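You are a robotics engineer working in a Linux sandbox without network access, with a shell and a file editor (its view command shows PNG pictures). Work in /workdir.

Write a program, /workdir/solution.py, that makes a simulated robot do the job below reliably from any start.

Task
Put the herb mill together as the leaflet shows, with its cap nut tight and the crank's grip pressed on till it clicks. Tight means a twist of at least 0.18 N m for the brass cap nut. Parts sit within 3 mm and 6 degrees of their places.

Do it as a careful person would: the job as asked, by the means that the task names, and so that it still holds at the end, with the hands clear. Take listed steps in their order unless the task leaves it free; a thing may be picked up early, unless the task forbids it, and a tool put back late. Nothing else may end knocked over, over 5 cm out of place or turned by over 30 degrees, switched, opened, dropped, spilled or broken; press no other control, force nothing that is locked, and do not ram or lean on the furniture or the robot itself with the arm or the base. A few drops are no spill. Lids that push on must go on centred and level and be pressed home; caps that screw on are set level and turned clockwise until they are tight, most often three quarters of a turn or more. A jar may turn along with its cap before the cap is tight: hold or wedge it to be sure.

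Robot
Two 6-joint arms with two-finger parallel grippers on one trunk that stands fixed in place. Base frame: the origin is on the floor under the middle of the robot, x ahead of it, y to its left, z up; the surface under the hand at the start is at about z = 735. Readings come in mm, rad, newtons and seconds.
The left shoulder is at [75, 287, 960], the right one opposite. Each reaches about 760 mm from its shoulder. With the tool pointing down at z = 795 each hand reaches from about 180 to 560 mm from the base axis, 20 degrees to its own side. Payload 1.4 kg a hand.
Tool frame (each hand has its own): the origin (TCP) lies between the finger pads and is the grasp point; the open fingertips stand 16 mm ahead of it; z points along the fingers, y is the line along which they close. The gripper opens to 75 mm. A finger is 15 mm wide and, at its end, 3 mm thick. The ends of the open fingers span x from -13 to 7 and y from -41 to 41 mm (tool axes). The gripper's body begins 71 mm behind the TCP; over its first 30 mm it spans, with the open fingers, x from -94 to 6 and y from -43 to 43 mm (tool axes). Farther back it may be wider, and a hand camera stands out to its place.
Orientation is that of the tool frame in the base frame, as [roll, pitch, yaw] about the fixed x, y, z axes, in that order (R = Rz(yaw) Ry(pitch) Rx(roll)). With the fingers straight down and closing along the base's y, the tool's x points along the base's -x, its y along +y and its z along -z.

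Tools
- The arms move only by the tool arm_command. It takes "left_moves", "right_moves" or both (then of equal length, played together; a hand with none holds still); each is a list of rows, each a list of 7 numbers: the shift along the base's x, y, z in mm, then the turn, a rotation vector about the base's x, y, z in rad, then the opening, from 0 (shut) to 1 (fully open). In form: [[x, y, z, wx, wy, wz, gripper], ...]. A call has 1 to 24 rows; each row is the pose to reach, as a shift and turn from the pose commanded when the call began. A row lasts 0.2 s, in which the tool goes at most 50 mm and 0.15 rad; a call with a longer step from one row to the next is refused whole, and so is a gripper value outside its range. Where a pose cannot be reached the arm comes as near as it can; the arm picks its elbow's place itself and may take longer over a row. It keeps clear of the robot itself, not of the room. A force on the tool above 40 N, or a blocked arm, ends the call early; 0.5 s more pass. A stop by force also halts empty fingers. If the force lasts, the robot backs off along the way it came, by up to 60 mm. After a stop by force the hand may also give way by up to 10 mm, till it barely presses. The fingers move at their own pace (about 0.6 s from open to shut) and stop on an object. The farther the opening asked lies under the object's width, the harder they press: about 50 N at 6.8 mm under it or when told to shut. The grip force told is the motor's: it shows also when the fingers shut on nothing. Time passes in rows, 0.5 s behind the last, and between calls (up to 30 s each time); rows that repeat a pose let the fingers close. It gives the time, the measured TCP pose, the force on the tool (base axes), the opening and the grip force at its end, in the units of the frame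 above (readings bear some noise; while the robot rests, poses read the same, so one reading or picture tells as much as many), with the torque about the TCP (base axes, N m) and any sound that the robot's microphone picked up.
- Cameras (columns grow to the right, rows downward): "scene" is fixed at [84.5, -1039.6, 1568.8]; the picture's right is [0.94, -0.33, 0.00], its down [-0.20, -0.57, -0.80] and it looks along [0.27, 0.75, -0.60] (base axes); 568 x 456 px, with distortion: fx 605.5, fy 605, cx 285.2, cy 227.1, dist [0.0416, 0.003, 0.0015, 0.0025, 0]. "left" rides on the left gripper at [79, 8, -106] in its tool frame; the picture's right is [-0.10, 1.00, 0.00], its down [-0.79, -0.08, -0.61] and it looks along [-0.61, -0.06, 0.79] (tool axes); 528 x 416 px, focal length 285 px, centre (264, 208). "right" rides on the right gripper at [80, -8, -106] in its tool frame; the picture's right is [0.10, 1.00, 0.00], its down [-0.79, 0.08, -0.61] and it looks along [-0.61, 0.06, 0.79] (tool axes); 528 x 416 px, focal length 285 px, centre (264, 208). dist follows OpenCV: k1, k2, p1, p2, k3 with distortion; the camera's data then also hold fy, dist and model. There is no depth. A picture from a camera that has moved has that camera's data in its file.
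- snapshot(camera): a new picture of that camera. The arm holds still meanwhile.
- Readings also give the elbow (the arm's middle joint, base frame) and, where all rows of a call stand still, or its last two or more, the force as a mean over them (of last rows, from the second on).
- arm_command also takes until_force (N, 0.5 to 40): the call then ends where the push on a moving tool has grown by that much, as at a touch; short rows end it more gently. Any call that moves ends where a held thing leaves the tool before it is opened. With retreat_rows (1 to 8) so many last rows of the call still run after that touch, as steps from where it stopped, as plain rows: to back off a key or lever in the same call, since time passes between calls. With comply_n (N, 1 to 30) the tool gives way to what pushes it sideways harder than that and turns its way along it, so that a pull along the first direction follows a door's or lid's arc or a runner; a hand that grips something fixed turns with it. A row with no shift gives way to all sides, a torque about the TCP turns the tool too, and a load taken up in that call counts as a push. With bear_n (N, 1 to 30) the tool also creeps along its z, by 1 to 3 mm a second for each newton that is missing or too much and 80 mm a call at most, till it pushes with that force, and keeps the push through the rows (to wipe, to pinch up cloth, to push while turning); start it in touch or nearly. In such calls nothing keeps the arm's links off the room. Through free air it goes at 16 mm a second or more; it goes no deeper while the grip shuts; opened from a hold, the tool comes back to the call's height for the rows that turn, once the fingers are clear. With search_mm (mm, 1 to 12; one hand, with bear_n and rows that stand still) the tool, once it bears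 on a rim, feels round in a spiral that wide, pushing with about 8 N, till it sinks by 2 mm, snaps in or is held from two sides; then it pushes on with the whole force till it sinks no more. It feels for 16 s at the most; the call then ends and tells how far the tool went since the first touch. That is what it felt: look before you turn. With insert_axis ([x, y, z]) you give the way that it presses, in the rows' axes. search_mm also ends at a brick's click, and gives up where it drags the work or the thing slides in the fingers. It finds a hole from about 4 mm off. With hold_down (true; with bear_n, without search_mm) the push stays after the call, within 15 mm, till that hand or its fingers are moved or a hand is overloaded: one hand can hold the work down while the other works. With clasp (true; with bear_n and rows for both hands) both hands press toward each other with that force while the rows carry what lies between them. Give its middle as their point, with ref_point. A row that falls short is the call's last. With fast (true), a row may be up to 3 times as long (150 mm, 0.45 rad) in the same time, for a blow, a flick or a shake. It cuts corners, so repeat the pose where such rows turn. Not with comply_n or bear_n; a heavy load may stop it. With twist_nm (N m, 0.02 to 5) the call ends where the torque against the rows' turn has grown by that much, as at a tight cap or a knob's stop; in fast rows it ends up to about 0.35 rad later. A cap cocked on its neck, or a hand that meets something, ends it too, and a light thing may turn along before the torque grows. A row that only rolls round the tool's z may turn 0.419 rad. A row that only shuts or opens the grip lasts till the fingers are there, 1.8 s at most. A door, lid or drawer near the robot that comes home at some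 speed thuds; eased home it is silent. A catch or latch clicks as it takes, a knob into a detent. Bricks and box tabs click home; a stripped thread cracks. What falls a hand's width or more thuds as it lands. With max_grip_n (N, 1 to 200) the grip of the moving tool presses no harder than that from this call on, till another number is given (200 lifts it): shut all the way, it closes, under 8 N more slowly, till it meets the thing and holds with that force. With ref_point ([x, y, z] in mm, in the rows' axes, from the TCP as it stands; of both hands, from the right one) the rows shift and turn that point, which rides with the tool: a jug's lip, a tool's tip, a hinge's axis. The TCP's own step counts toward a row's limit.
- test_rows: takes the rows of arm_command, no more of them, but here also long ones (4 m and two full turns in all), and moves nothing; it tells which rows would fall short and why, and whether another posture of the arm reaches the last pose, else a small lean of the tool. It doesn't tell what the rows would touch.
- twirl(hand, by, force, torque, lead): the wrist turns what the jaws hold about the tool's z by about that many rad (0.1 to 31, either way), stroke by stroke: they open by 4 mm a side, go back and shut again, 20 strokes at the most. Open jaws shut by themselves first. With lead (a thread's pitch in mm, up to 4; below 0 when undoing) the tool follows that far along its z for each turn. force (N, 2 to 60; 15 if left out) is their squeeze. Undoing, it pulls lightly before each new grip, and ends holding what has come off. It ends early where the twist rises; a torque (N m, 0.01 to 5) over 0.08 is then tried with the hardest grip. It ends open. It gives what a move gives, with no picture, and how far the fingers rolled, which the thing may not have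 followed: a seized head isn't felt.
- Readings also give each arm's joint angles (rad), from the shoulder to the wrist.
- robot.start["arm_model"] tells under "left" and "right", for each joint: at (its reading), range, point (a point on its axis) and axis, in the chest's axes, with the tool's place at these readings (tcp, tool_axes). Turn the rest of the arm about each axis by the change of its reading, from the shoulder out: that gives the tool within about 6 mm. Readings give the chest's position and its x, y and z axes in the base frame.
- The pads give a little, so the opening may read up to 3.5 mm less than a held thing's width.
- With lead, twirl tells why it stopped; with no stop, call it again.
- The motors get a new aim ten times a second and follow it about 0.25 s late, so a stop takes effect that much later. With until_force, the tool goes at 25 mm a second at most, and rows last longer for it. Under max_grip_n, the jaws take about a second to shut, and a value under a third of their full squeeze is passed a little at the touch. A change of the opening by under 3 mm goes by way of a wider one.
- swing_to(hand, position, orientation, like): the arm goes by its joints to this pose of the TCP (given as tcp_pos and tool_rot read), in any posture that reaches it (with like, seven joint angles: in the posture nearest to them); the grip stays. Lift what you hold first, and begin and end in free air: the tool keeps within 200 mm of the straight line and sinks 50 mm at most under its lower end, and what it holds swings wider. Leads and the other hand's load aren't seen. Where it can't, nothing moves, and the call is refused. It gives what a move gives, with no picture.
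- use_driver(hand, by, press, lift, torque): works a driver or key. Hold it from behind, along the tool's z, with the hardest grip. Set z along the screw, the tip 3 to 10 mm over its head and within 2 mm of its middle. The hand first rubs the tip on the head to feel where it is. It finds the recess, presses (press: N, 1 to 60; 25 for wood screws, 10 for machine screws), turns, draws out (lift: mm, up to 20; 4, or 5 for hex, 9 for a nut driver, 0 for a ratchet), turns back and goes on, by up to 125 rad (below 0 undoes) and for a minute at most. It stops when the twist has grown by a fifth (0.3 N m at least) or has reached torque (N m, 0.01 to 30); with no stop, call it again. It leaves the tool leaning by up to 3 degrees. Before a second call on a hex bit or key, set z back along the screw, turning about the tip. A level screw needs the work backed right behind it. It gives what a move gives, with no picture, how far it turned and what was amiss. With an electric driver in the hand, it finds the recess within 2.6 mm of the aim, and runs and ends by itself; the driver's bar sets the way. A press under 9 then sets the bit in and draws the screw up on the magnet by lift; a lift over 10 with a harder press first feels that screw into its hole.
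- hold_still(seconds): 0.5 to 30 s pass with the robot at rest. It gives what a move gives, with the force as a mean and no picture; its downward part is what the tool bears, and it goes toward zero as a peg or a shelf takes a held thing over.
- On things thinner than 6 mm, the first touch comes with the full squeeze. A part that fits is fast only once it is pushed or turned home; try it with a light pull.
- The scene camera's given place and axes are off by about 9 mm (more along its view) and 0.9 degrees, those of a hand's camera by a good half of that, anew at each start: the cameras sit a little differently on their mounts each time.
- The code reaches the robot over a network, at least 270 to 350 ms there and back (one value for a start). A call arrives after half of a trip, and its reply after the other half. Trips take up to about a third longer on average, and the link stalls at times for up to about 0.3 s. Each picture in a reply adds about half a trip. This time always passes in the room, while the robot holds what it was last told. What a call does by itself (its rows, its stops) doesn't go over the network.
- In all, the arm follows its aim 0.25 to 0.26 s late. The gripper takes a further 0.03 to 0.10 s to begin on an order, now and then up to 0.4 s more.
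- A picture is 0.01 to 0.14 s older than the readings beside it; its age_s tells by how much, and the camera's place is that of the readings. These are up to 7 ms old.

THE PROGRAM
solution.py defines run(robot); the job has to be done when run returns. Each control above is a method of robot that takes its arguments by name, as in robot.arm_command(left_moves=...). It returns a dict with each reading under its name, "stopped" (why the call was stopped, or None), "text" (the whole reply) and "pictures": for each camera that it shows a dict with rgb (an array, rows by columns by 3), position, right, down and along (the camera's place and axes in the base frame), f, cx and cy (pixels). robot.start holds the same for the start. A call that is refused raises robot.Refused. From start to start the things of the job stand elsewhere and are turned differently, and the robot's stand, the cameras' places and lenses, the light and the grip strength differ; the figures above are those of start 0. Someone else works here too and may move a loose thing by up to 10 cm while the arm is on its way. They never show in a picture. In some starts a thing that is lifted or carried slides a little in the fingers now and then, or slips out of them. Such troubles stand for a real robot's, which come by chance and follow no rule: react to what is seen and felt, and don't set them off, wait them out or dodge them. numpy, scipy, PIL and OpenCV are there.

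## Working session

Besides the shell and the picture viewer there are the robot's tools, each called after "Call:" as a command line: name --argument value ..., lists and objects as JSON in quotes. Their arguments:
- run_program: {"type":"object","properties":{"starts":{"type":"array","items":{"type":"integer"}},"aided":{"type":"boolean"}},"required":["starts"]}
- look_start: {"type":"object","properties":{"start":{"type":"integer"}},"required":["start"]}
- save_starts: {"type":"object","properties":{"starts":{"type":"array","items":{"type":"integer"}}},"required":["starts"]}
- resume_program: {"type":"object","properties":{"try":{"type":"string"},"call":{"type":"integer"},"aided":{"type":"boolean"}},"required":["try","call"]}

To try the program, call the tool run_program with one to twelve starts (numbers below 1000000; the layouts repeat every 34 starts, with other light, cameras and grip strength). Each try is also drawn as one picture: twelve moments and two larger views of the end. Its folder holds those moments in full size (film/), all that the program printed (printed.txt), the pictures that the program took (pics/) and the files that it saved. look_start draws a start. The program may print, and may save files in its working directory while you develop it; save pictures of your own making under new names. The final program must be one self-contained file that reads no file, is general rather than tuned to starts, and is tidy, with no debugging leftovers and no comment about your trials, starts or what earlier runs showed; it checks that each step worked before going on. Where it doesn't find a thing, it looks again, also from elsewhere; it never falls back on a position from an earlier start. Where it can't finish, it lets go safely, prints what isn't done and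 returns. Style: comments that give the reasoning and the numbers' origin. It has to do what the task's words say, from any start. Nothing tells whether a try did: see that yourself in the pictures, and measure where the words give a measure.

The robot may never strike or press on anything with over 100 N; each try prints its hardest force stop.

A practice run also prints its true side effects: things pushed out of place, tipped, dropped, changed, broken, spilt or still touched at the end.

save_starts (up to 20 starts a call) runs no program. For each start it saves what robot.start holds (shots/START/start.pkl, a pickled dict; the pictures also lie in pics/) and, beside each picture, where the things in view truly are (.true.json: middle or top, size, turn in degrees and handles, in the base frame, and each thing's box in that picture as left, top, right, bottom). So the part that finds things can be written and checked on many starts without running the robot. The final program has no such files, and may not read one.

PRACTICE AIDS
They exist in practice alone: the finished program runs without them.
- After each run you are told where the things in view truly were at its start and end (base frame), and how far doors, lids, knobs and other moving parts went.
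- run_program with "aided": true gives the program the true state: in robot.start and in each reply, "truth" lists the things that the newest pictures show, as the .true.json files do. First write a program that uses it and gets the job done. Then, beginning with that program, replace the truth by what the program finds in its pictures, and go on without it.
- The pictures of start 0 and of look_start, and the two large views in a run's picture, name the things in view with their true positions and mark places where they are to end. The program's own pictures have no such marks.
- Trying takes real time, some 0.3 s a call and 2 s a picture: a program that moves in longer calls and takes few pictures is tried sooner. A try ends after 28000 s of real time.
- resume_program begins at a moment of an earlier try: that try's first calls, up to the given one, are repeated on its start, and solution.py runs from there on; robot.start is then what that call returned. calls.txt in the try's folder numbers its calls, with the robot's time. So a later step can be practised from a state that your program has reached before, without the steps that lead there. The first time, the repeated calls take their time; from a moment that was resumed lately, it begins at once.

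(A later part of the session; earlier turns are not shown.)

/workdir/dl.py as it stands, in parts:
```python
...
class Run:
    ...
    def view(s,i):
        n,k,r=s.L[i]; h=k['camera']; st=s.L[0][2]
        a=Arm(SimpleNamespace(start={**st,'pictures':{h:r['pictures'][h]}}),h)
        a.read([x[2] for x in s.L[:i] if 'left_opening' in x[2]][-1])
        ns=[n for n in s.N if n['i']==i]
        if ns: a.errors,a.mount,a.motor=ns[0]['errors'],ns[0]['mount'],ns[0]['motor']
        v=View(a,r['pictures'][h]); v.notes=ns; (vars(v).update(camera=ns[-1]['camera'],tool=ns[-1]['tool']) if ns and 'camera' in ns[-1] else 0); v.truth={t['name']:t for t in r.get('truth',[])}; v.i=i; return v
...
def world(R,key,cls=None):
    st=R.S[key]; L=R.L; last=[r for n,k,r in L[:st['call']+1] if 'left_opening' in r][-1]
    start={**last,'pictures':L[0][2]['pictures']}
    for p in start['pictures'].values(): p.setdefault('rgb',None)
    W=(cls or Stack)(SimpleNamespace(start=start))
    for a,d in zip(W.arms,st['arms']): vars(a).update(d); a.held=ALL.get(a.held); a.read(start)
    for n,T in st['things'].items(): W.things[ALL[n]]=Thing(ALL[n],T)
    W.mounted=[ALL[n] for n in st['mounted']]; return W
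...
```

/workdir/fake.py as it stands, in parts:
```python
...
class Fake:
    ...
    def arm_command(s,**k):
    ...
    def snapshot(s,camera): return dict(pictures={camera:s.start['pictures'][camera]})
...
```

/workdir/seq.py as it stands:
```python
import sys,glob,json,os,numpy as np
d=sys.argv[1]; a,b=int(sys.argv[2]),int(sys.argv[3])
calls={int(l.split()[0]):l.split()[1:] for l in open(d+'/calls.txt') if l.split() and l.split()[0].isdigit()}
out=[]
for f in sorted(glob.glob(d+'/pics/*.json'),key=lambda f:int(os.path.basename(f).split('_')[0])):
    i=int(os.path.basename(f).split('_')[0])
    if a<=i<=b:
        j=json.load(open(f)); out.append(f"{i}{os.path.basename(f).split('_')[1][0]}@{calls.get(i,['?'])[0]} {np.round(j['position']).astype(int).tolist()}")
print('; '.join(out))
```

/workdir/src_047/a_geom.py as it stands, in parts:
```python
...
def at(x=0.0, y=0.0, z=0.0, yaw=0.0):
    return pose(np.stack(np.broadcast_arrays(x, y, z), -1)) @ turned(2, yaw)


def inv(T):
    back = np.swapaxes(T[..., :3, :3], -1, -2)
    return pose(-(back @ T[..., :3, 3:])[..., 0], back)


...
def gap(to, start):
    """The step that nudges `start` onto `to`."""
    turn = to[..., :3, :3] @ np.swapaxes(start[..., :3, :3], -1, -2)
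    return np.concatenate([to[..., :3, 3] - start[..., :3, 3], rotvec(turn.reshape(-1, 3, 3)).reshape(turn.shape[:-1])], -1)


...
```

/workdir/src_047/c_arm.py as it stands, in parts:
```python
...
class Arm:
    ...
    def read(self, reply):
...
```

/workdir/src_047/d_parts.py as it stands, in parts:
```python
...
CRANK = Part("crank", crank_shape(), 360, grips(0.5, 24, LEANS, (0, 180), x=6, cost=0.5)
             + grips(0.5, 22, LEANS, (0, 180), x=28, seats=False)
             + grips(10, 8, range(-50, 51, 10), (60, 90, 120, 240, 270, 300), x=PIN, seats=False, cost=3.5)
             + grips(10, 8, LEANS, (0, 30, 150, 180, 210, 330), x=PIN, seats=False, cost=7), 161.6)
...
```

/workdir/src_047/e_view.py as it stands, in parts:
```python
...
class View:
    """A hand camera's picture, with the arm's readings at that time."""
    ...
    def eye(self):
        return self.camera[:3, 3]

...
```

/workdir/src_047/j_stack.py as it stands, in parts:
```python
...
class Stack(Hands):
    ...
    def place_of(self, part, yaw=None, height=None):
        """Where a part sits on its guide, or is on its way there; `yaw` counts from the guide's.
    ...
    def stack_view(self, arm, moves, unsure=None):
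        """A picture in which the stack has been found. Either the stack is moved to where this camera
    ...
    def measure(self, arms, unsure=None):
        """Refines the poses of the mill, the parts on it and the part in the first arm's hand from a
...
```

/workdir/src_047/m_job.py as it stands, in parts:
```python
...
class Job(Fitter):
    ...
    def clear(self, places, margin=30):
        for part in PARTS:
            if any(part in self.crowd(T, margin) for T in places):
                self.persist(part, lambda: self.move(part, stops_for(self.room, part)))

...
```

View /workdir/v/a.png

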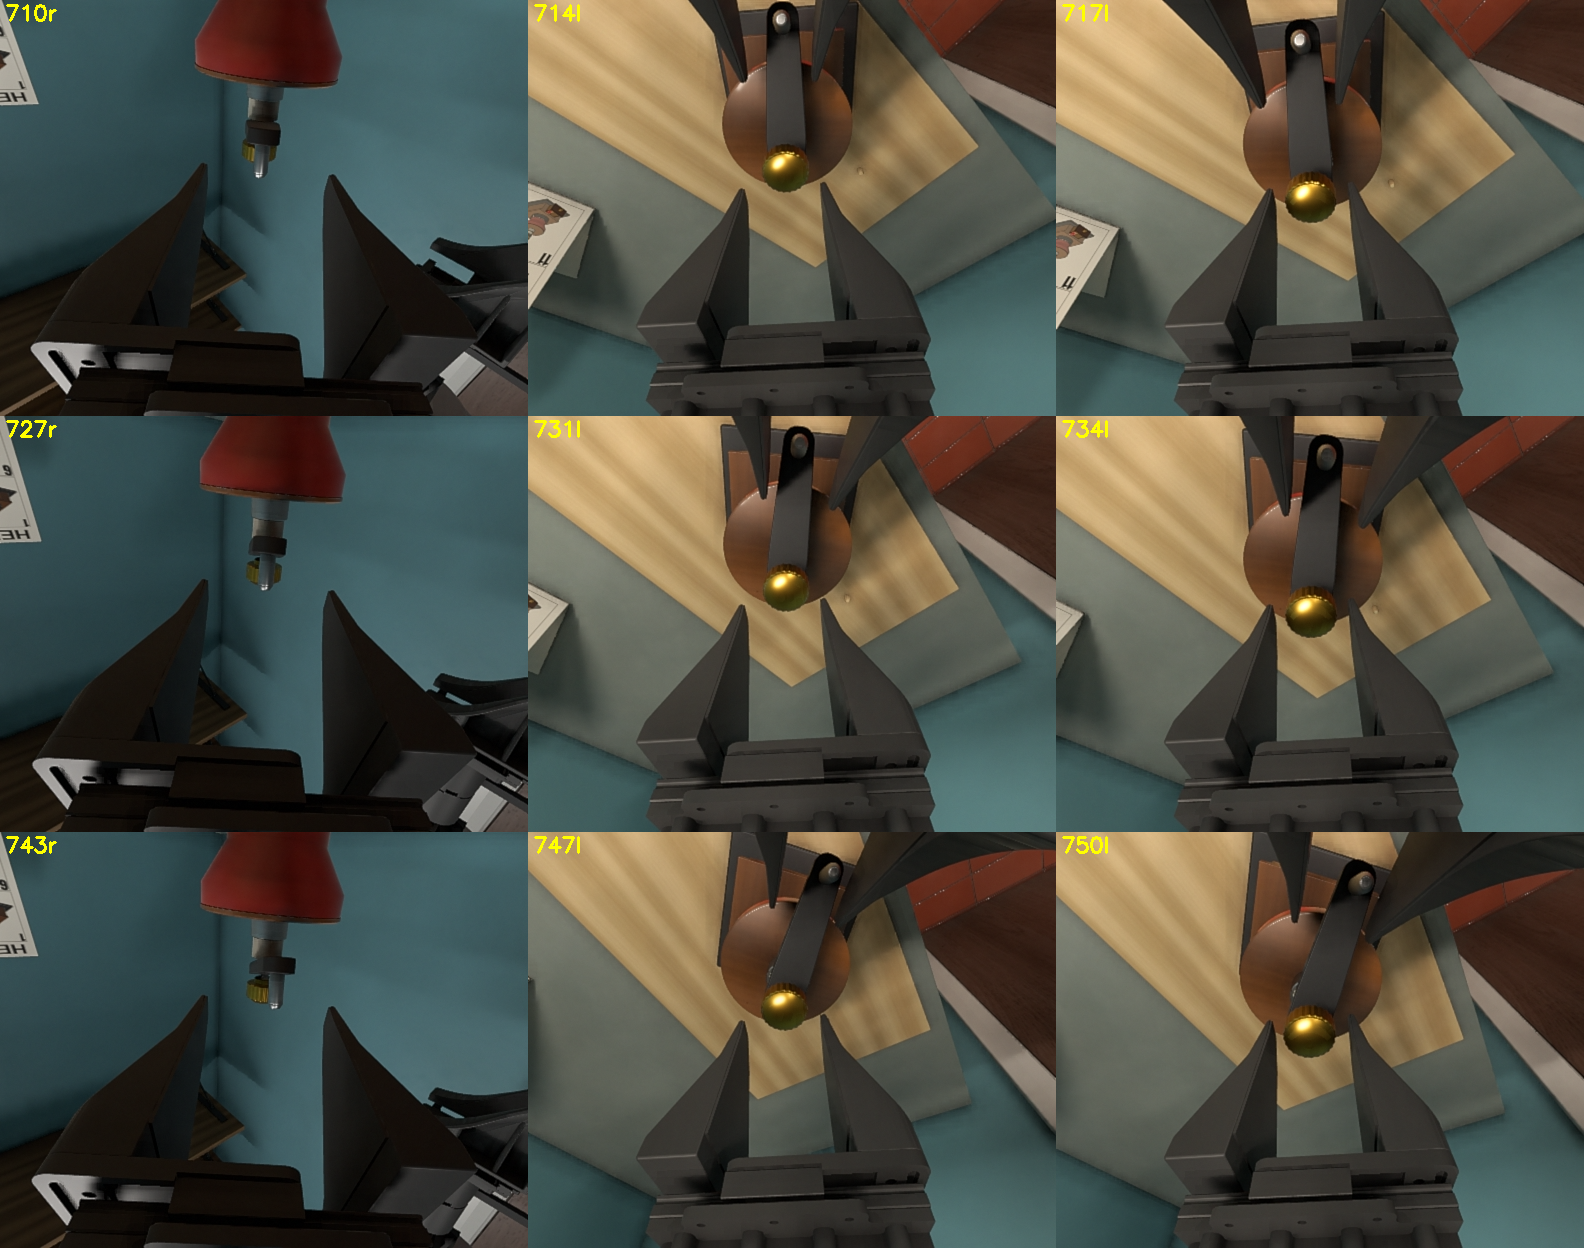

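```bash
cd /workdir; cat dl.py; cat dev_head.py; ls -t q*.py z*.py n*.py | head -3; ls runs/046_start103 | head
```

```text
import glob,os
for f in sorted(glob.glob('/workdir/src/*.py')): exec(compile(open(f).read(),f,'exec'))
from dv import load,snaps,mos
import pickle,time
BYNAME={p.name:p for p in PARTS+[MILL]}
def truth(L):
    T={}
    for n,k,r in L:
        for t in r.get('truth',[]): T[t['name']]=t
    return T
def tpose(t):
    P=BYNAME[t['name']]; T=at(*t['centre'],t['yaw'])
    return T@pose(-P.middle)
def views(L):
    A={h:Arm(SimpleNamespace(start=L[0][2]),h) for h in BASES}; out=[]
    for i,(n,k,r) in enumerate(L):
        if 'left_opening' in r:
            for a in A.values(): a.read(r)
        if n=='snapshot' and k['camera']!='scene':
            v=View(A[k['camera']],r['pictures'][k['camera']]); v.tag=k.get('tag',''); v.i=i; out.append(v)
    return A,out
def show(v,items,out=400,half=None,text='',gamma=0.7):
    U=[v.project(apply(T,v.outline(sh,T)[0])) for sh,T in items]
    if len(U[0])==0: c=v.centre; half=264
    else: lo,hi=U[0].min(0),U[0].max(0); c=(lo+hi)/2; half=half or (hi-lo).max()/2+12
    k=out/(2*half); M=np.array([[-k,0,out/2+k*(c[0]-0.5)],[0,-k,out/2+k*(c[1]-0.5)]])
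    im=cv2.warpAffine(np.ascontiguousarray(v.rgb[:,:,::-1]),M,(out,out),flags=cv2.INTER_CUBIC); im=(255*(im/255.)**gamma).astype(np.uint8)
    for u,col in zip(U,[(0,255,0),(255,255,0),(255,0,255),(0,128,255)]*5):
        for p in u: cv2.circle(im,tuple(np.round((out/2-k*(p-c))*16).astype(int).tolist()),10,col,-1,cv2.LINE_AA,4)
    cv2.putText(im,text,(4,14),0,0.5,(0,255,255),1); return im

ALL={p.name:p for p in globals().values() if isinstance(p,Part)}
class Run:
    def __init__(s,d):
        d=sorted(glob.glob(d))[-1]; s.d=d; s.L=load(d); s.N,s.S=pickle.load(open(d+'/notes.pkl','rb'))
    def view(s,i):
        n,k,r=s.L[i]; h=k['camera']; st=s.L[0][2]
        a=Arm(SimpleNamespace(start={**st,'pictures':{h:r['pictures'][h]}}),h)
        a.read([x[2] for x in s.L[:i] if 'left_opening' in x[2]][-1])
        ns=[n for n in s.N if n['i']==i]
        if ns: a.errors,a.mount,a.motor=ns[0]['errors'],ns[0]['mount'],ns[0]['motor']
        v=View(a,r['pictures'][h]); v.notes=ns; (vars(v).update(camera=ns[-1]['camera'],tool=ns[-1]['tool']) if ns and 'camera' in ns[-1] else 0); v.truth={t['name']:t for t in r.get('truth',[])}; v.i=i; return v
    def draw(s,i,part=None,half=None,out=420,plain=False,gamma=0.7):
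        v=s.view(i); U=[]
        for n in v.notes:
            v.blockers=[(ALL[b].shape,B) for b,B in n['blockers']]; U.append((n['part'],v.project(apply(n['pose'],v.outline(ALL[n['part']].shape,n['pose'])[0])),n))
        sel=[u for u in U if part is None or part in u[0]]
        if sel: n=sel[0][2]; u=v.project(apply(n['pose'],ALL[n['part']].shape.cloud)); u=np.clip(u,0,[528,416]); c=(u.min(0)+u.max(0))/2; half=half or np.ptp(u,axis=0).max()/2+15
        else: c=v.centre; half=half or 264
        k=out/(2*half); M=np.array([[-k,0,out/2+k*(c[0]-0.5)],[0,-k,out/2+k*(c[1]-0.5)]])
        im=cv2.warpAffine(np.ascontiguousarray(v.rgb[:,:,::-1]),M,(out,out),flags=cv2.INTER_CUBIC); im=(255*(im/255.)**gamma).astype(np.uint8)
        if not plain:
            for (_,u,_),col in zip(U,[(0,255,0),(255,255,0),(255,0,255),(0,128,255)]*5):
                for p in u: cv2.circle(im,tuple(np.round((out/2-k*(p-c))*16).astype(int).tolist()),8,col,-1,cv2.LINE_AA,4)
        cv2.putText(im,f"{i} "+' '.join(f"{u[2]['share']:.2f}" for u in U),(4,14),0,0.5,(0,255,255),1); return im

def world(R,key,cls=None):
    st=R.S[key]; L=R.L; last=[r for n,k,r in L[:st['call']+1] if 'left_opening' in r][-1]
    start={**last,'pictures':L[0][2]['pictures']}
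    for p in start['pictures'].values(): p.setdefault('rgb',None)
    W=(cls or Stack)(SimpleNamespace(start=start))
    for a,d in zip(W.arms,st['arms']): vars(a).update(d); a.held=ALL.get(a.held); a.read(start)
    for n,T in st['things'].items(): W.things[ALL[n]]=Thing(ALL[n],T)
    W.mounted=[ALL[n] for n in st['mounted']]; return W
def say(*a): print(*a)
def note(*a): pass
np.set_printoptions(precision=1, suppress=True, linewidth=200)
def why(W,arm,J,opening=None,load=None):
    c,r=arm_spheres(arm,J,opening,load); o=W.other(arm)
    d={p.name[-5:]:round(float((W.room.distance(c,[p],80)-r).min()),1) for p in W.things}
    d['fixed']=round(float((W.room.fixed_distance(c)-r).min()),1); d['table']=round(float((c[:,2]-735-r).min()),1); d['other']=round(float(apart((c,r),arm_spheres(o,park_of(o)))),1)
    return {k:v for k,v in d.items() if v<4}
def holds_why(W,P,T=None,least=-0.1):
    T=W.things[P].pose if T is None else T
    for a in W.arms:
      for sp in P.spins:
        for k,g in enumerate(P.grips):
            t=T@sp@g.tool; J=inverse(a.base,np.array([t,shifted(t,overlap(P,T)*way_out(t)),t@at(z=-70)])); s=a.slack(J)
            if s[0]>least: print(a.hand[0],k,g.lean,g.width,'slack',s.round(2),[why(W,a,j,o) if not np.isnan(j).any() else None for j,o in zip(J,[open_for(g)]*2+[75])])


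import pickle, time, traceback
np.set_printoptions(precision=1, suppress=True, linewidth=200)
KNOWN = {'arm_model', 't', 'text', 'stopped', 'pictures', 'truth', 'taken'}
class Tap:
    def __init__(s, robot):
        global TAP
        TAP = s; s.t0 = time.time(); s.r = robot; s.start = STATE['start'] if STATE else robot.start; s.Refused = robot.Refused; s.log = [('start', {}, s.start)]
        s.truth = {t['name']: t for t in robot.start.get('truth', [])}; s.notes = []; s.lines = []; s.states = {}
    def __getattr__(s, name):
        def call(**k):
            try: r = getattr(s.r, name)(**k)
            except s.Refused as e:
                s.log.append((name, k, {'refused': str(e)})); say('REFUSED', name, e); raise
            s.log.append((name, k, {**r, 'pictures': {h: {**p, 'rgb': None, 'png': cv2.imencode('.png', np.asarray(p['rgb']))[1]} for h, p in r.get('pictures', {}).items() if name == 'snapshot'}}))
            for t in r.get('truth', []): s.truth[t['name']] = t
            if len(s.log) % 200 == 0: s.flush()
            odd = [f'{a}: {b}' for a, b in r.items() if a not in KNOWN and not a.startswith(('left_', 'right_', 'chest', 'head', 'stops so', 'hardest')) and 'joints allow' not in a]
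            if name != 'test_rows' and (r.get('stopped') or odd): say('  !!', name, r.get('stopped'), odd)
            return r
        return call
    done = 0
    def flush(s):
        pickle.dump(s.log[s.done:], open(f'log{s.done:05d}.pkl', 'wb')); s.log[s.done:] = [None] * (len(s.log) - s.done); s.done = len(s.log)
    def save(s):
        s.flush(); pickle.dump((s.notes, s.states), open('notes.pkl', 'wb'))
        open('say.txt', 'w').write('\n'.join(s.lines) + '\n')
    def keep(s, key, W):
        s.states[key] = dict(call=len(s.log) - 1, offset=STATE['call'] if STATE else 0, arms=[{k: (v.name if isinstance(v, Part) else v) for k, v in vars(a).items() if k not in ('robot', 'reply')} for a in W.arms],
            things={p.name: t.pose for p, t in W.things.items()}, mounted=[p.name for p in W.mounted], truth=dict(s.truth))
    def restore(s, W, st):
        N = {p.name: p for p in globals().values() if isinstance(p, Part)}
        for a, d in zip(W.arms, st['arms']): vars(a).update(d); a.held = N.get(a.held); a.read(s.start)
        for n, T in st['things'].items(): W.things[N[n]] = Thing(N[n], T)
        W.mounted = [N[n] for n in st['mounted']]; s.truth = {**st['truth'], **s.truth}
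def say(*a):
    TAP.lines.append(f"[{len(TAP.log) - 1} {time.time() - TAP.t0:.0f}/{time.process_time():.0f}] " + ' '.join(f'{x:.2f}' if isinstance(x, float) else str(x) for x in a))
def note(kind, view, part, T, fit):
    TAP.notes.append(dict(i=len(TAP.log) - 1, hand=view.arm.hand, part=part.name, T=T, pose=fit.pose, share=fit.share, length=fit.length, weight=fit.weight,
        camera=view.camera, tool=view.tool, errors=view.arm.errors, motor=view.motor, held=view.arm.held is part, mount=view.arm.mount, blockers=[([p.name for p in globals().values() if isinstance(p, Part) and p.shape is sh][0], B) for sh, B in view.blockers]))
D6=np.array([1,1,1,57.3,57.3,57.3])
def tpose(t,P): return at(*t['centre'],t['yaw'])@pose(-P.middle)
def true_miss(P):
    if not TAP.truth: return ''
    t,m=TAP.truth[P.name],TAP.truth['mill body']; return 'TRUE',apply(turned(2,-m['yaw']),np.array(t['centre'])-m['centre'])+[0,0,MILL.middle[2]-P.middle[2]-P.seat],wrap(t['yaw']-m['yaw']),t['tilt']

def true_place(P):
    t=TAP.truth.get(P.name); return ('TRUE',t['centre'],t['yaw'],t['tilt']) if t else ''
n3.py
n2.py
n1.py
calls.txt
film
film.png
log00000.pkl
log00200.pkl
log00400.pkl
log00600.pkl
log00800.pkl
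notes.pkl
pics
```

```bash
cd /workdir; export OPENBLAS_NUM_THREADS=1; cat > n4.py <<'EOF'
from dl import *
import builtins
msgs=[]
def say(*a):
    if a[0] in('crank sought','stack not seen'): msgs.append(a)
D6=np.array([1,1,1,57.3,57.3,57.3])
def true_miss(p): return ''
for d in sorted(glob.glob('runs/046_start*'))+sorted(glob.glob('runs/045_start*')):
    R=Run(d); key='tightening the cap nut'; c=R.S[key]['call']
    i=[k for k in range(c,c+30) if R.L[k][0]=='snapshot' and R.L[k][1]['camera']=='right'][0]
    out=[]
    for how in (0,1):
        W=world(R,key,Job); h=W.arms[1]
        def look(arm):
            v=R.view(i); v.arm=arm
            arm.read([x[2] for x in R.L[:i] if 'left_opening' in x[2]][-1]); v=View(arm,R.L[i][2]['pictures']['right']); return v
        W.look=look
        before=W.place_of(CRANK,None,CRANK.seat)
        W.measure([h]) if how else W.stack_view(h,True)
        out.append(W.place_of(CRANK,None,CRANK.seat))
    e=lambda T: T@at(60,0,0)
    print(d[-8:], 'rigid', gap(inv(e(before))@e(out[0]),np.eye(4))*D6, 'measure-rigid', gap(inv(e(out[0]))@e(out[1]),np.eye(4))*D6, msgs); msgs.clear()
EOF
python3 n4.py
```

```text
start102 rigid [-1.3  0.4 -0.9 -0.4  0.3 -0.4] measure-rigid [-0.2 -0.4  0.4 -0.  -0.7 -0.3] []
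start103 rigid [ 1.8 -2.  -0.7 -0.6  0.9  0.1] measure-rigid [-0.  -0.6 -0.   0.   0.1 -0.3] []
start107 rigid [-6.4  1.1 -1.   0.2  0.6  0.4] measure-rigid [ 3.2  1.5 -1.   0.2  0.5  1.1] []
start109 rigid [-4.5 -0.1 -0.3  0.   0.3 -0.3] measure-rigid [-0.4  0.2  0.4  0.3 -0.5  0.2] []
start111 rigid [-1.1  1.4  1.3 -0.1 -0.1  0.1] measure-rigid [ 1.3  1.  -0.9  0.1  0.1  0.6] []
start113 rigid [ 1.2  1.2  1.6  0.1  0.3 -0.2] measure-rigid [-3.  -1.   1.9 -0.  -1.5 -0.3] []
start114 rigid [-0.4 -0.8 -1.3  0.1  0.7  0.3] measure-rigid [-0.4  0.8  0.4  0.6 -0.4  1.4] []
start116 rigid [ 1.9 -0.4 -0.8 -0.1  0.5  1.3] measure-rigid [ 0.1  0.4 -0.3  0.3  0.1  0.7] []
_start38 rigid [-3.6  0.1 -1.3  0.3 -0.2 -0.9] measure-rigid [ 1.4  0.8 -0.3 -0.   0.   0.7] []
_start40 rigid [ 4.3  0.9 -1.4 -0.1  0.5  0.1] measure-rigid [-0.8  0.2 -0.   0.6 -0.4  1.4] []
_start47 rigid [-0.4  1.   1.2  0.1 -0.1  0.7] measure-rigid [-0.7  0.  -0.   0.  -0.2  0.2] []
_start60 rigid [ 4.2  0.9 -0.7 -0.2 -0.2  0.2] measure-rigid [-0.1 -1.  -0.3  0.7 -0.   0.1] []
```

```bash
cd /workdir; for d in runs/046_start* runs/045_start*; do echo $d $(grep -m1 "holder off" $d/say.txt | cut -d']' -f2-) '|' $(grep "] stroke" $d/say.txt | awk '{print $7"/"$8}' | sed -n '1p;2p;3p;10p;20p'); done; for s in 117 118; do awk '$3!="snapshot"' /dev/null; done; sed -n '711,760p' runs/047_start117/calls.txt | awk '{printf "%s:%s:%s ", $1,$2,substr($4,1,4)}'
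```

```text
runs/046_start102 holder off by [-1.9 -1.9 2.7 0. 0.2 0.5] 140 45.00 | 25.30/18.00 0.00/16.20 26.00/17.10 26.00/16.80 26.00/17.90
runs/046_start103 holder off by [-0.8 0.2 -1. -1.9 1.5 -0. ] 140 45.00 | 25.20/16.10 25.40/17.40 25.60/16.50 25.30/16.70 25.60/16.90
runs/046_start107 holder off by [-9.5 -3.4 5.3 0.1 -0.2 0. ] 50 45.00 | 25.70/18.60 25.90/17.80 25.60/18.30 25.80/18.40 25.70/18.60
runs/046_start109 holder off by [-4.2 -0.2 5.9 4. -4.7 0. ] 80 45.00 | 25.40/17.00 26.50/16.80 25.30/18.30 25.90/18.40 25.60/18.50
runs/046_start111 holder off by [-5.7 -0.3 -2. -0.2 -0.1 0.2] 140 45.00 | 25.90/18.10 25.60/17.40 25.90/17.80 25.30/18.20 26.00/18.10
runs/046_start113 holder off by [-1.4 2.9 -6.9 -0.4 0.8 0.6] 140 45.00 | 25.90/18.00 25.40/17.70 0.00/15.70 25.20/16.40 25.20/17.60
runs/046_start114 holder off by [-1.1 -1.1 -1.6 -0.2 0.5 0.5] 70 45.00 | 25.20/17.00 26.00/16.70 25.60/18.50 25.20/18.20 25.40/17.80
runs/046_start116 holder off by [-3.2 -2.5 2.1 -0.7 0.4 1. ] 140 45.00 | 25.80/18.30 22.20/16.10 24.90/18.20 26.20/16.60 25.90/17.50
runs/045_start38 holder off by [-0.7 -4.3 -1.8 0.1 -0.2 0.4] 140 45.00 | 25.80/17.60 25.30/17.80 26.00/17.90 25.40/17.00 25.40/17.70
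runs/045_start40 holder off by [ 0.3 2.5 -3.7 -0.7 -0. 0.2] 140 45.00 | 25.80/17.60 25.10/17.80 25.30/17.70 25.70/17.70 25.30/17.90
runs/045_start47 holder off by [-2.1 2.5 0.1 -0.1 0.2 0.2] 140 45.00 | 0.00/16.10 25.60/17.70 25.20/15.90 25.60/17.00 25.10/17.30
runs/045_start60 holder off by [-2.5 2.1 -2.9 0.1 -0.9 0.6] 140 45.00 | 25.60/17.90 25.50/16.60 25.80/17.40 25.20/17.40 25.80/18.00
711:1583.5:snap 712:1586.5:arm_ 713:1587.9:arm_ 714:1592.8:arm_ 715:1593.8:arm_ 716:1596.1:arm_ 717:1597.5:arm_ 718:1602.5:arm_ 719:1603.5:arm_ 720:1603.8:snap 721:1606.2:arm_ 722:1607.7:arm_ 723:1612.6:arm_ 724:1613.6:arm_ 725:1615.9:arm_ 726:1617.3:arm_ 727:1622.2:arm_ 728:1623.4:arm_ 729:1623.7:snap 730:1626.3:arm_ 731:1627.7:arm_ 732:1632.5:arm_ 733:1633.6:arm_ 734:1634.8:arm_ 735:1636.2:arm_ 736:1641.1:arm_ 737:1642.1:arm_ 738:1642.5:snap 739:1645.1:arm_ 740:1646.5:arm_ 741:1651.8:arm_ 742:1652.8:arm_ 743:1654.5:arm_ 744:1656.0:arm_ 745:1660.8:arm_ 746:1661.8:arm_ 747:1662.2:snap 748:1664.8:arm_ 749:1666.3:arm_ 750:1671.2:arm_ 751:1672.2:arm_ 752:1674.5:arm_ 753:1675.9:arm_ 754:1680.8:arm_ 755:1681.8:arm_ 756:1682.1:snap 757:1684.6:arm_ 758:1686.1:arm_ 759:1690.9:arm_ 760:1692.0:arm_ 
```

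```bash
cd /workdir; python3 seq.py runs/047_start118 560 700; sed -n '/^def open_for/,/^$/p' src/*.py; grep -n "def set_grip" -A16 src/c_arm.py
```

```text
560r@1304.7 [444, -486, 788]; 563r@1312.7 [443, -484, 807]; 567r@1318.3 [319, 19, 988]; 569r@1323.4 [319, 19, 988]; 570l@1323.8 [251, 373, 1050]; 573r@1332.7 [320, 20, 966]; 574l@1333.1 [251, 373, 1051]; 580r@1345.9 [318, 19, 959]; 581l@1349.0 [252, 373, 1051]; 584r@1353.1 [320, 22, 952]; 585l@1354.2 [252, 373, 1052]; 589r@1368.8 [322, 24, 985]; 590l@1370.8 [252, 373, 1052]; 593l@1378.2 [337, -92, 856]; 595l@1380.8 [389, -92, 820]; 597l@1385.0 [384, -95, 800]; 614l@1425.0 [383, -93, 795]; 617l@1429.0 [382, -91, 814]; 620l@1435.4 [296, 38, 996]; 622l@1440.2 [296, 39, 996]; 623r@1445.0 [178, -159, 1103]; 625l@1447.7 [296, 46, 993]; 626r@1449.2 [178, -158, 1104]; 629l@1455.4 [297, 44, 993]; 630r@1458.0 [178, -158, 1104]; 634l@1465.6 [294, 45, 976]; 635r@1468.5 [178, -158, 1104]; 639l@1479.3 [297, 46, 1002]; 640r@1481.3 [178, -158, 1104]; 644r@1490.6 [267, -25, 823]; 648l@1500.0 [341, 90, 1065]; 651l@1504.0 [338, 80, 1051]; 660r@1523.4 [266, -27, 820]; 664l@1532.3 [347, 57, 1065]; 667l@1541.2 [343, 50, 1047]; 676l@1561.5 [344, 50, 1048]; 686l@1583.6 [350, 50, 1047]; 695r@1603.2 [260, -36, 842]; 699l@1610.8 [356, 65, 1068]
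def open_for(grip):
    return min(75.0, grip.width + 16)

255:    def set_grip(self, opening, **options):
256-        self.grip = float(np.clip(opening / 75, 0, 1))
257-        return self.send(np.array([self.aim] * 2), **options)
258-
259-    def resync(self):
260-        """Rows count from the last command, which is unknown at first and after a stop.
261-        A swing to where the tool is makes it known."""
262-        T = self.reading
263-        self.aim = inverse(self.base, T)
264-        with suppress(self.robot.Refused):      # too near the other arm: it is tried again before the next long move
265-            self.read(self.robot.swing_to(hand=self.hand, position=T[:3, 3].tolist(),
266-                                          orientation=Rotation.from_matrix(T[:3, :3]).as_euler("xyz").tolist(),
267-                                          like=list(self.reply[self.hand + "_joint angles"])))
268-            self.adrift = False
269-
270-
271-def tool_at(place, yaw=0.0, pitch=0.0, roll=0.0):
```

```bash
cd /workdir; cat > mapc.py <<'EOF'
import sys,glob,os
d=sys.argv[1]
calls=[l.split() for l in open(d+'/calls.txt') if l.split() and l.split()[0].isdigit()]
sn=[int(c[0]) for c in calls if c[3]=='snapshot']
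pics=sorted((int(os.path.basename(f).split('_')[0]),os.path.basename(f)) for f in glob.glob(d+'/pics/*.png'))
pics=[p for p in pics if p[0]>0]
print(len(sn),len(pics))
m=dict(zip([p[0] for p in pics],sn))
for a in sys.argv[2:]: print(a,m[int(a)])
k=m[int(sys.argv[2])]; print(' '.join(f"{c[0]}:{c[1]}:{c[3][:4]}" for c in calls[k-2:k+22]))
EOF
python3 mapc.py runs/047_start117 710 714 717 727 731 734 743;  python3 mapc.py runs/047_start118 644 648 651 660 664 667 676 686 695; head -3 runs/047_start117/calls.txt
```

```text
335 335
710 654
714 658
717 661
727 670
731 674
734 677
743 686
653:1458.9:arm_ 654:1459.2:snap 655:1463.1:arm_ 656:1465.4:arm_ 657:1468.8:arm_ 658:1469.1:snap 659:1472.1:arm_ 660:1474.4:arm_ 661:1474.7:snap 662:1478.0:arm_ 663:1479.5:arm_ 664:1481.1:arm_ 665:1482.6:arm_ 666:1485.0:arm_ 667:1487.9:arm_ 668:1491.2:arm_ 669:1493.3:arm_ 670:1493.6:snap 671:1497.7:arm_ 672:1499.7:arm_ 673:1503.3:arm_ 674:1503.6:snap 675:1506.8:arm_ 676:1509.0:arm_
290 290
644 588
648 592
651 595
660 604
664 608
667 611
676 620
686 629
695 638
587:1364.2:arm_ 588:1364.6:snap 589:1368.8:arm_ 590:1370.8:arm_ 591:1374.2:arm_ 592:1374.5:snap 593:1378.2:arm_ 594:1380.5:arm_ 595:1380.8:snap 596:1383.6:arm_ 597:1385.0:arm_ 598:1386.5:arm_ 599:1388.0:arm_ 600:1390.4:arm_ 601:1393.3:arm_ 602:1396.6:arm_ 603:1398.6:arm_ 604:1399.0:snap 605:1403.3:arm_ 606:1405.4:arm_ 607:1409.1:arm_ 608:1409.5:snap 609:1413.0:arm_ 610:1415.5:arm_
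1 0.9 s swing_to
2 3.6 s arm_command
3 4.7 s swing_to
```

```bash
cd /workdir; cat > solution.py <<'EOF'
def run(robot):
    s = robot.start
    for k in s:
        if k.startswith(("left_", "right_")) and "joint" not in k and "elbow" not in k:
            print(k, s[k])
    r = robot.hold_still(seconds=1)
    print(r["left_opening"], r["right_opening"])
    for c in ("scene", "left", "right"):
        r = robot.snapshot(camera=c)
        print([(t["name"], t["centre"], t["yaw"], t["tilt"]) for t in r.get("truth", []) if t["name"] in ("crank", "brass cap nut", "mill body")])
EOF
```

```text
(no output)
```

Call:
resume_program --try "047_start117" --call 663 --aided true

```text
start 117: the program ran to its end; ended at 1483 s after 4 calls; force stops 0; side effects: mill crank is still touched; mill nut is still touched; picture: runs/048_start117/film.png
truly, at the start (base frame, mm): mill body middle [514.0, -18.0, 786.0], turned -90.0 degrees; brass screen middle [660.0, 64.0, 742.0], turned -8.0 degrees; ring burr middle [317.0, 253.0, 759.0], turned 126.0 degrees; cone burr middle [559.0, 325.0, 799.0], turned 159.0 degrees; red hopper middle [352.0, 92.0, 769.0], turned -21.0 degrees; hopper lid middle [530.0, -188.0, 756.0], turned -90.0 degrees; white spacer middle [449.0, 183.0, 751.0], turned -141.0 degrees; crank middle [344.0, -365.0, 757.0], turned 154.0 degrees; catch box middle [448.0, -340.0, 763.0], turned 0.0 degrees; brass cap nut middle [590.0, -294.0, 754.0], turned 14.0 degrees; crank grip middle [621.0, -251.0, 753.0], turned 50.0 degrees; mill work board middle [454.0, -18.0, 745.0], turned -90.0 degrees
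truly, at the end (base frame, mm): mill body middle [402.0, 152.0, 786.0], turned -135.0 degrees; ring burr middle [403.0, 152.0, 823.0], turned -136.0 degrees; red hopper middle [407.0, 155.0, 852.0], turned 110.0 degrees; hopper lid middle [411.0, 159.0, 882.0], turned -51.0 degrees; white spacer middle [414.0, 162.0, 902.0], turned -19.0 degrees; crank middle [391.0, 140.0, 922.0], turned -137.0 degrees; catch box middle [448.0, -340.0, 763.0], turned 0.0 degrees; brass cap nut middle [419.0, 166.0, 931.0], turned 48.0 degrees; crank grip middle [621.0, -251.0, 753.0], turned 50.0 degrees; mill work board middle [454.0, -18.0, 745.0], turned -90.0 degrees
truly, parts that move: door lever turns from 0 (shut) to 40 (open) degrees: -0 at the start, -0 to -0 on the way, -0 at the end
left_tcp_pos [401.2, 146.6, 944.6]
left_tool_rot [-3.122, -0.031, -2.342]
left_force [1.6, -1.9, 1.7]
left_mean force [2.68, -2.1, 1.4]
left_moment [0.0, 0.01, 0.05]
left_opening 0.0
left_gripper_force 42.1
right_tcp_pos [361.2, 113.9, 914.1]
right_tool_rot [-1.312, 1.527, -0.581]
right_force [-1.7, -2.8, 1.0]
right_mean force [-1.95, -2.29, 1.73]
right_moment [0.0, 0.05, 0.01]
right_opening 15.7
right_gripper_force 55.1
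0.0 15.7
[('mill body', [402.0, 152.0, 786.0], -135.0, 0), ('crank', [391.0, 140.0, 922.0], -137.0, 4), ('brass cap nut', [419.0, 166.0, 931.0], 48.0, 11)]
[('mill body', [402.0, 152.0, 786.0], -135.0, 0), ('crank', [391.0, 140.0, 922.0], -137.0, 4), ('brass cap nut', [419.0, 166.0, 931.0], 48.0, 11)]
[('mill body', [402.0, 152.0, 786.0], -135.0, 0), ('crank', [391.0, 140.0, 922.0], -137.0, 4), ('brass cap nut', [419.0, 166.0, 931.0], 48.0, 11)]
```

```bash
cd /workdir; cp final_047.py solution.py; ls runs/048_start117/pics; python3 - <<'EOF'
import cv2,glob,numpy as np
fs=sorted(glob.glob('/workdir/runs/048_start117/pics/*.png'))[-3:]
ims=[cv2.imread(f) for f in fs]; print(fs)
ims=[cv2.resize(i,(560,440)) for i in ims]
cv2.imwrite('/workdir/v/a.png',np.hstack(ims))
EOF
grep -n "CRANK = " -B2 -A12 src/d_parts.py; grep -n "NUT = " -A8 src/d_parts.py; grep -n "^PADS" src/*.py
```

```text
722_scene.json
722_scene.png
723_left.json
723_left.png
724_right.json
724_right.png
['/workdir/runs/048_start117/pics/722_scene.png', '/workdir/runs/048_start117/pics/723_left.png', '/workdir/runs/048_start117/pics/724_right.png']
134-              ROUND, grips(3.5, 22, ALL_LEANS), 147.6, rights=30)
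135-# Held by its pin, the crank may swing down unless the fingers close along its length.
136:CRANK = Part("crank", crank_shape(), 360, grips(0.5, 24, LEANS, (0, 180), x=6, cost=0.5)
137-             + grips(0.5, 22, LEANS, (0, 180), x=28, seats=False)
138-             + grips(10, 8, range(-50, 51, 10), (60, 90, 120, 240, 270, 300), x=PIN, seats=False, cost=3.5)
139-             + grips(10, 8, LEANS, (0, 30, 150, 180, 210, 330), x=PIN, seats=False, cost=7), 161.6)
140-NUT = Part("brass cap nut", Shape(1).lathe(
141-    [(0, 0), (8.9, 0), (8.9, 3.6), (13.2, 3.6), (13.2, 13.5), (12.6, 14), (9, 16.9), (4.5, 18.8), (0, 19.6)], [1, 3, 5], [3, 5, 6]),
142-    ROUND, grips(3.5, 26.4, ALL_LEANS), 170.8, rights=30)
143-GRIP = Part("crank grip", Shape(1).lathe(
144-    [(0, 0), (8.1, 0), (13.3, 13), (13.8, 24.5), (11.7, 31.3), (5.7, 35.2), (0, 35.2)], [1, 4], [1, 2, 3, 4]),
145-    ROUND, grips(13, 27, ALL_LEANS), 168.6, rights=16)
146-# The box is seated in a hold across both sides. To get it there, it can be taken by its front plate or by one wall.
147-BOX = Part("catch box", box_shape(), 360, grips(21, 54.8, (30, 40, 50), [90], y=22)
148-           + grips(18, 54.8, LEANS, (-90, 90), y=30, seats=False)
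140:NUT = Part("brass cap nut", Shape(1).lathe(
141-    [(0, 0), (8.9, 0), (8.9, 3.6), (13.2, 3.6), (13.2, 13.5), (12.6, 14), (9, 16.9), (4.5, 18.8), (0, 19.6)], [1, 3, 5], [3, 5, 6]),
142-    ROUND, grips(3.5, 26.4, ALL_LEANS), 170.8, rights=30)
143-GRIP = Part("crank grip", Shape(1).lathe(
144-    [(0, 0), (8.1, 0), (13.3, 13), (13.8, 24.5), (11.7, 31.3), (5.7, 35.2), (0, 35.2)], [1, 4], [1, 2, 3, 4]),
145-    ROUND, grips(13, 27, ALL_LEANS), 168.6, rights=16)
146-# The box is seated in a hold across both sides. To get it there, it can be taken by its front plate or by one wall.
147-BOX = Part("catch box", box_shape(), 360, grips(21, 54.8, (30, 40, 50), [90], y=22)
148-           + grips(18, 54.8, LEANS, (-90, 90), y=30, seats=False)
src/d_parts.py:11:PADS = np.array([0.0, 0.0, 9.0])        # the middle of the finger pads, in the tool frame
```

View /workdir/v/a.png

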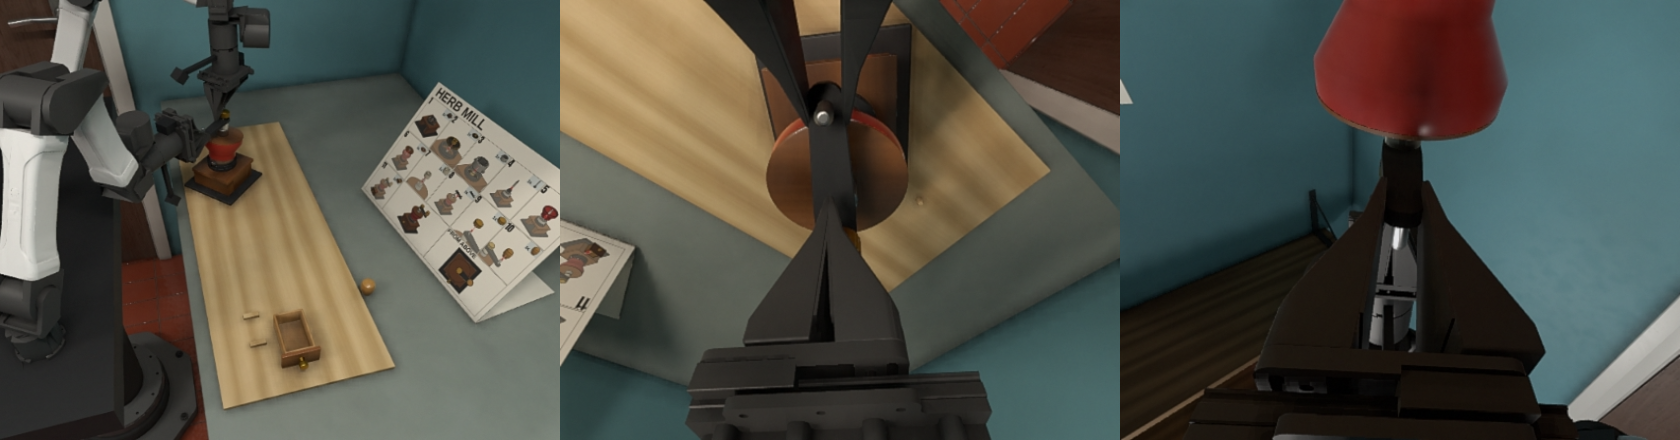

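```bash
cd /workdir; sed -n '/^def crank_shape/,/^$/p' src/d_parts.py; cat > solution.py <<'EOF'
def run(robot):
    def grip(h, mm, **k):
        r = robot.arm_command(**{h + "_moves": [[0, 0, 0, 0, 0, 0, mm / 75]] * 2}, **k)
        return r
    def tell(tag, r):
        s = robot.snapshot(camera="left")
        T = {t["name"]: t for t in s.get("truth", [])}
        print(tag, r["left_opening"], r["right_opening"], r["left_tcp_pos"], r["right_tcp_pos"], [(T[n]["centre"], T[n]["tilt"]) for n in ("brass cap nut", "crank") if n in T])
    def both_open():
        grip("left", 40); tell("open", grip("right", 36))
    both_open()
    tell("H", grip("right", 0, max_grip_n=200)); tell("H+W", grip("left", 0, max_grip_n=200))
    both_open()
    tell("W", grip("left", 0, max_grip_n=200)); tell("W+H", grip("right", 0, max_grip_n=200))
    both_open()
    tell("H15", grip("right", 0, max_grip_n=15)); tell("H15+W", grip("left", 0, max_grip_n=200))
    both_open()
EOF
```

```text
def crank_shape():
    """The square hole is at the origin, the pin on the x axis."""
    half = [(-12, -9.5), (-9.5, -11.9), (12, -11.9), (PIN, -8.4), (PIN + 5, -7), (PIN + 8.4, -2.6)]
    shape = Shape(1).prism(half + [(x, -y) for x, y in half[::-1]], 0, 7).loop(rectangle(-4.3, 4.3, -4.3, 4.3), 7)
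    return shape.lathe([(0, 7), (4, 7), (4, 23.4), (2.3, 25.4), (0, 25.4)], [1, 3], [1, 2], at(PIN))
```

Call:
resume_program --try "047_start117" --call 663 --aided true

```text
start 117: the program ran to its end; ended at 1506 s after 24 calls; force stops 0; side effects: none; picture: runs/049_start117/film.png
truly, at the start (base frame, mm): mill body middle [514.0, -18.0, 786.0], turned -90.0 degrees; brass screen middle [660.0, 64.0, 742.0], turned -8.0 degrees; ring burr middle [317.0, 253.0, 759.0], turned 126.0 degrees; cone burr middle [559.0, 325.0, 799.0], turned 159.0 degrees; red hopper middle [352.0, 92.0, 769.0], turned -21.0 degrees; hopper lid middle [530.0, -188.0, 756.0], turned -90.0 degrees; white spacer middle [449.0, 183.0, 751.0], turned -141.0 degrees; crank middle [344.0, -365.0, 757.0], turned 154.0 degrees; catch box middle [448.0, -340.0, 763.0], turned 0.0 degrees; brass cap nut middle [590.0, -294.0, 754.0], turned 14.0 degrees; crank grip middle [621.0, -251.0, 753.0], turned 50.0 degrees; mill work board middle [454.0, -18.0, 745.0], turned -90.0 degrees
truly, at the end (base frame, mm): mill body middle [403.0, 152.0, 786.0], turned -135.0 degrees; ring burr middle [403.0, 152.0, 820.0], turned -136.0 degrees; red hopper middle [404.0, 152.0, 848.0], turned 111.0 degrees; hopper lid middle [404.0, 152.0, 879.0], turned -49.0 degrees; white spacer middle [403.0, 152.0, 899.0], turned -19.0 degrees; crank middle [378.0, 127.0, 914.0], turned -137.0 degrees; catch box middle [448.0, -340.0, 763.0], turned 0.0 degrees; brass cap nut middle [403.0, 151.0, 931.0], turned 48.0 degrees; crank grip middle [621.0, -251.0, 753.0], turned 50.0 degrees; mill work board middle [454.0, -18.0, 745.0], turned -90.0 degrees
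open 40.1 35.2 [401.5, 149.0, 944.2] [361.3, 113.9, 913.9] [([401.0, 150.0, 931.0], 1), ([376.0, 126.0, 915.0], 15)]
H 40.1 17.6 [401.6, 149.1, 944.2] [361.4, 113.7, 913.3] [([407.0, 154.0, 931.0], 3), ([381.0, 130.0, 916.0], 12)]
H+W 25.6 17.6 [402.0, 149.1, 944.3] [361.3, 113.8, 913.2] [([407.0, 155.0, 931.0], 3), ([381.0, 130.0, 916.0], 12)]
open 39.7 36.5 [402.2, 149.3, 944.2] [361.4, 113.7, 913.0] [([402.0, 151.0, 931.0], 0), ([377.0, 127.0, 914.0], 14)]
W 25.7 36.5 [402.4, 149.7, 944.1] [361.5, 113.7, 913.0] [([402.0, 151.0, 931.0], 0), ([377.0, 127.0, 914.0], 14)]
W+H 25.7 18.1 [402.6, 149.8, 944.3] [361.4, 113.7, 912.8] [([402.0, 151.0, 931.0], 0), ([378.0, 127.0, 914.0], 14)]
open 39.6 36.1 [402.7, 150.1, 944.2] [361.7, 113.7, 913.0] [([402.0, 151.0, 931.0], 1), ([377.0, 127.0, 914.0], 14)]
H15 39.6 18.2 [402.7, 150.1, 944.2] [361.9, 113.5, 912.9] [([406.0, 154.0, 931.0], 2), ([381.0, 129.0, 915.0], 12)]
H15+W 25.9 18.2 [403.4, 150.2, 944.2] [361.9, 113.5, 912.8] [([406.0, 154.0, 931.0], 2), ([381.0, 129.0, 915.0], 12)]
open 40.1 36.1 [403.7, 150.5, 943.8] [361.9, 113.6, 913.2] [([403.0, 151.0, 931.0], 0), ([378.0, 127.0, 914.0], 13)]
```

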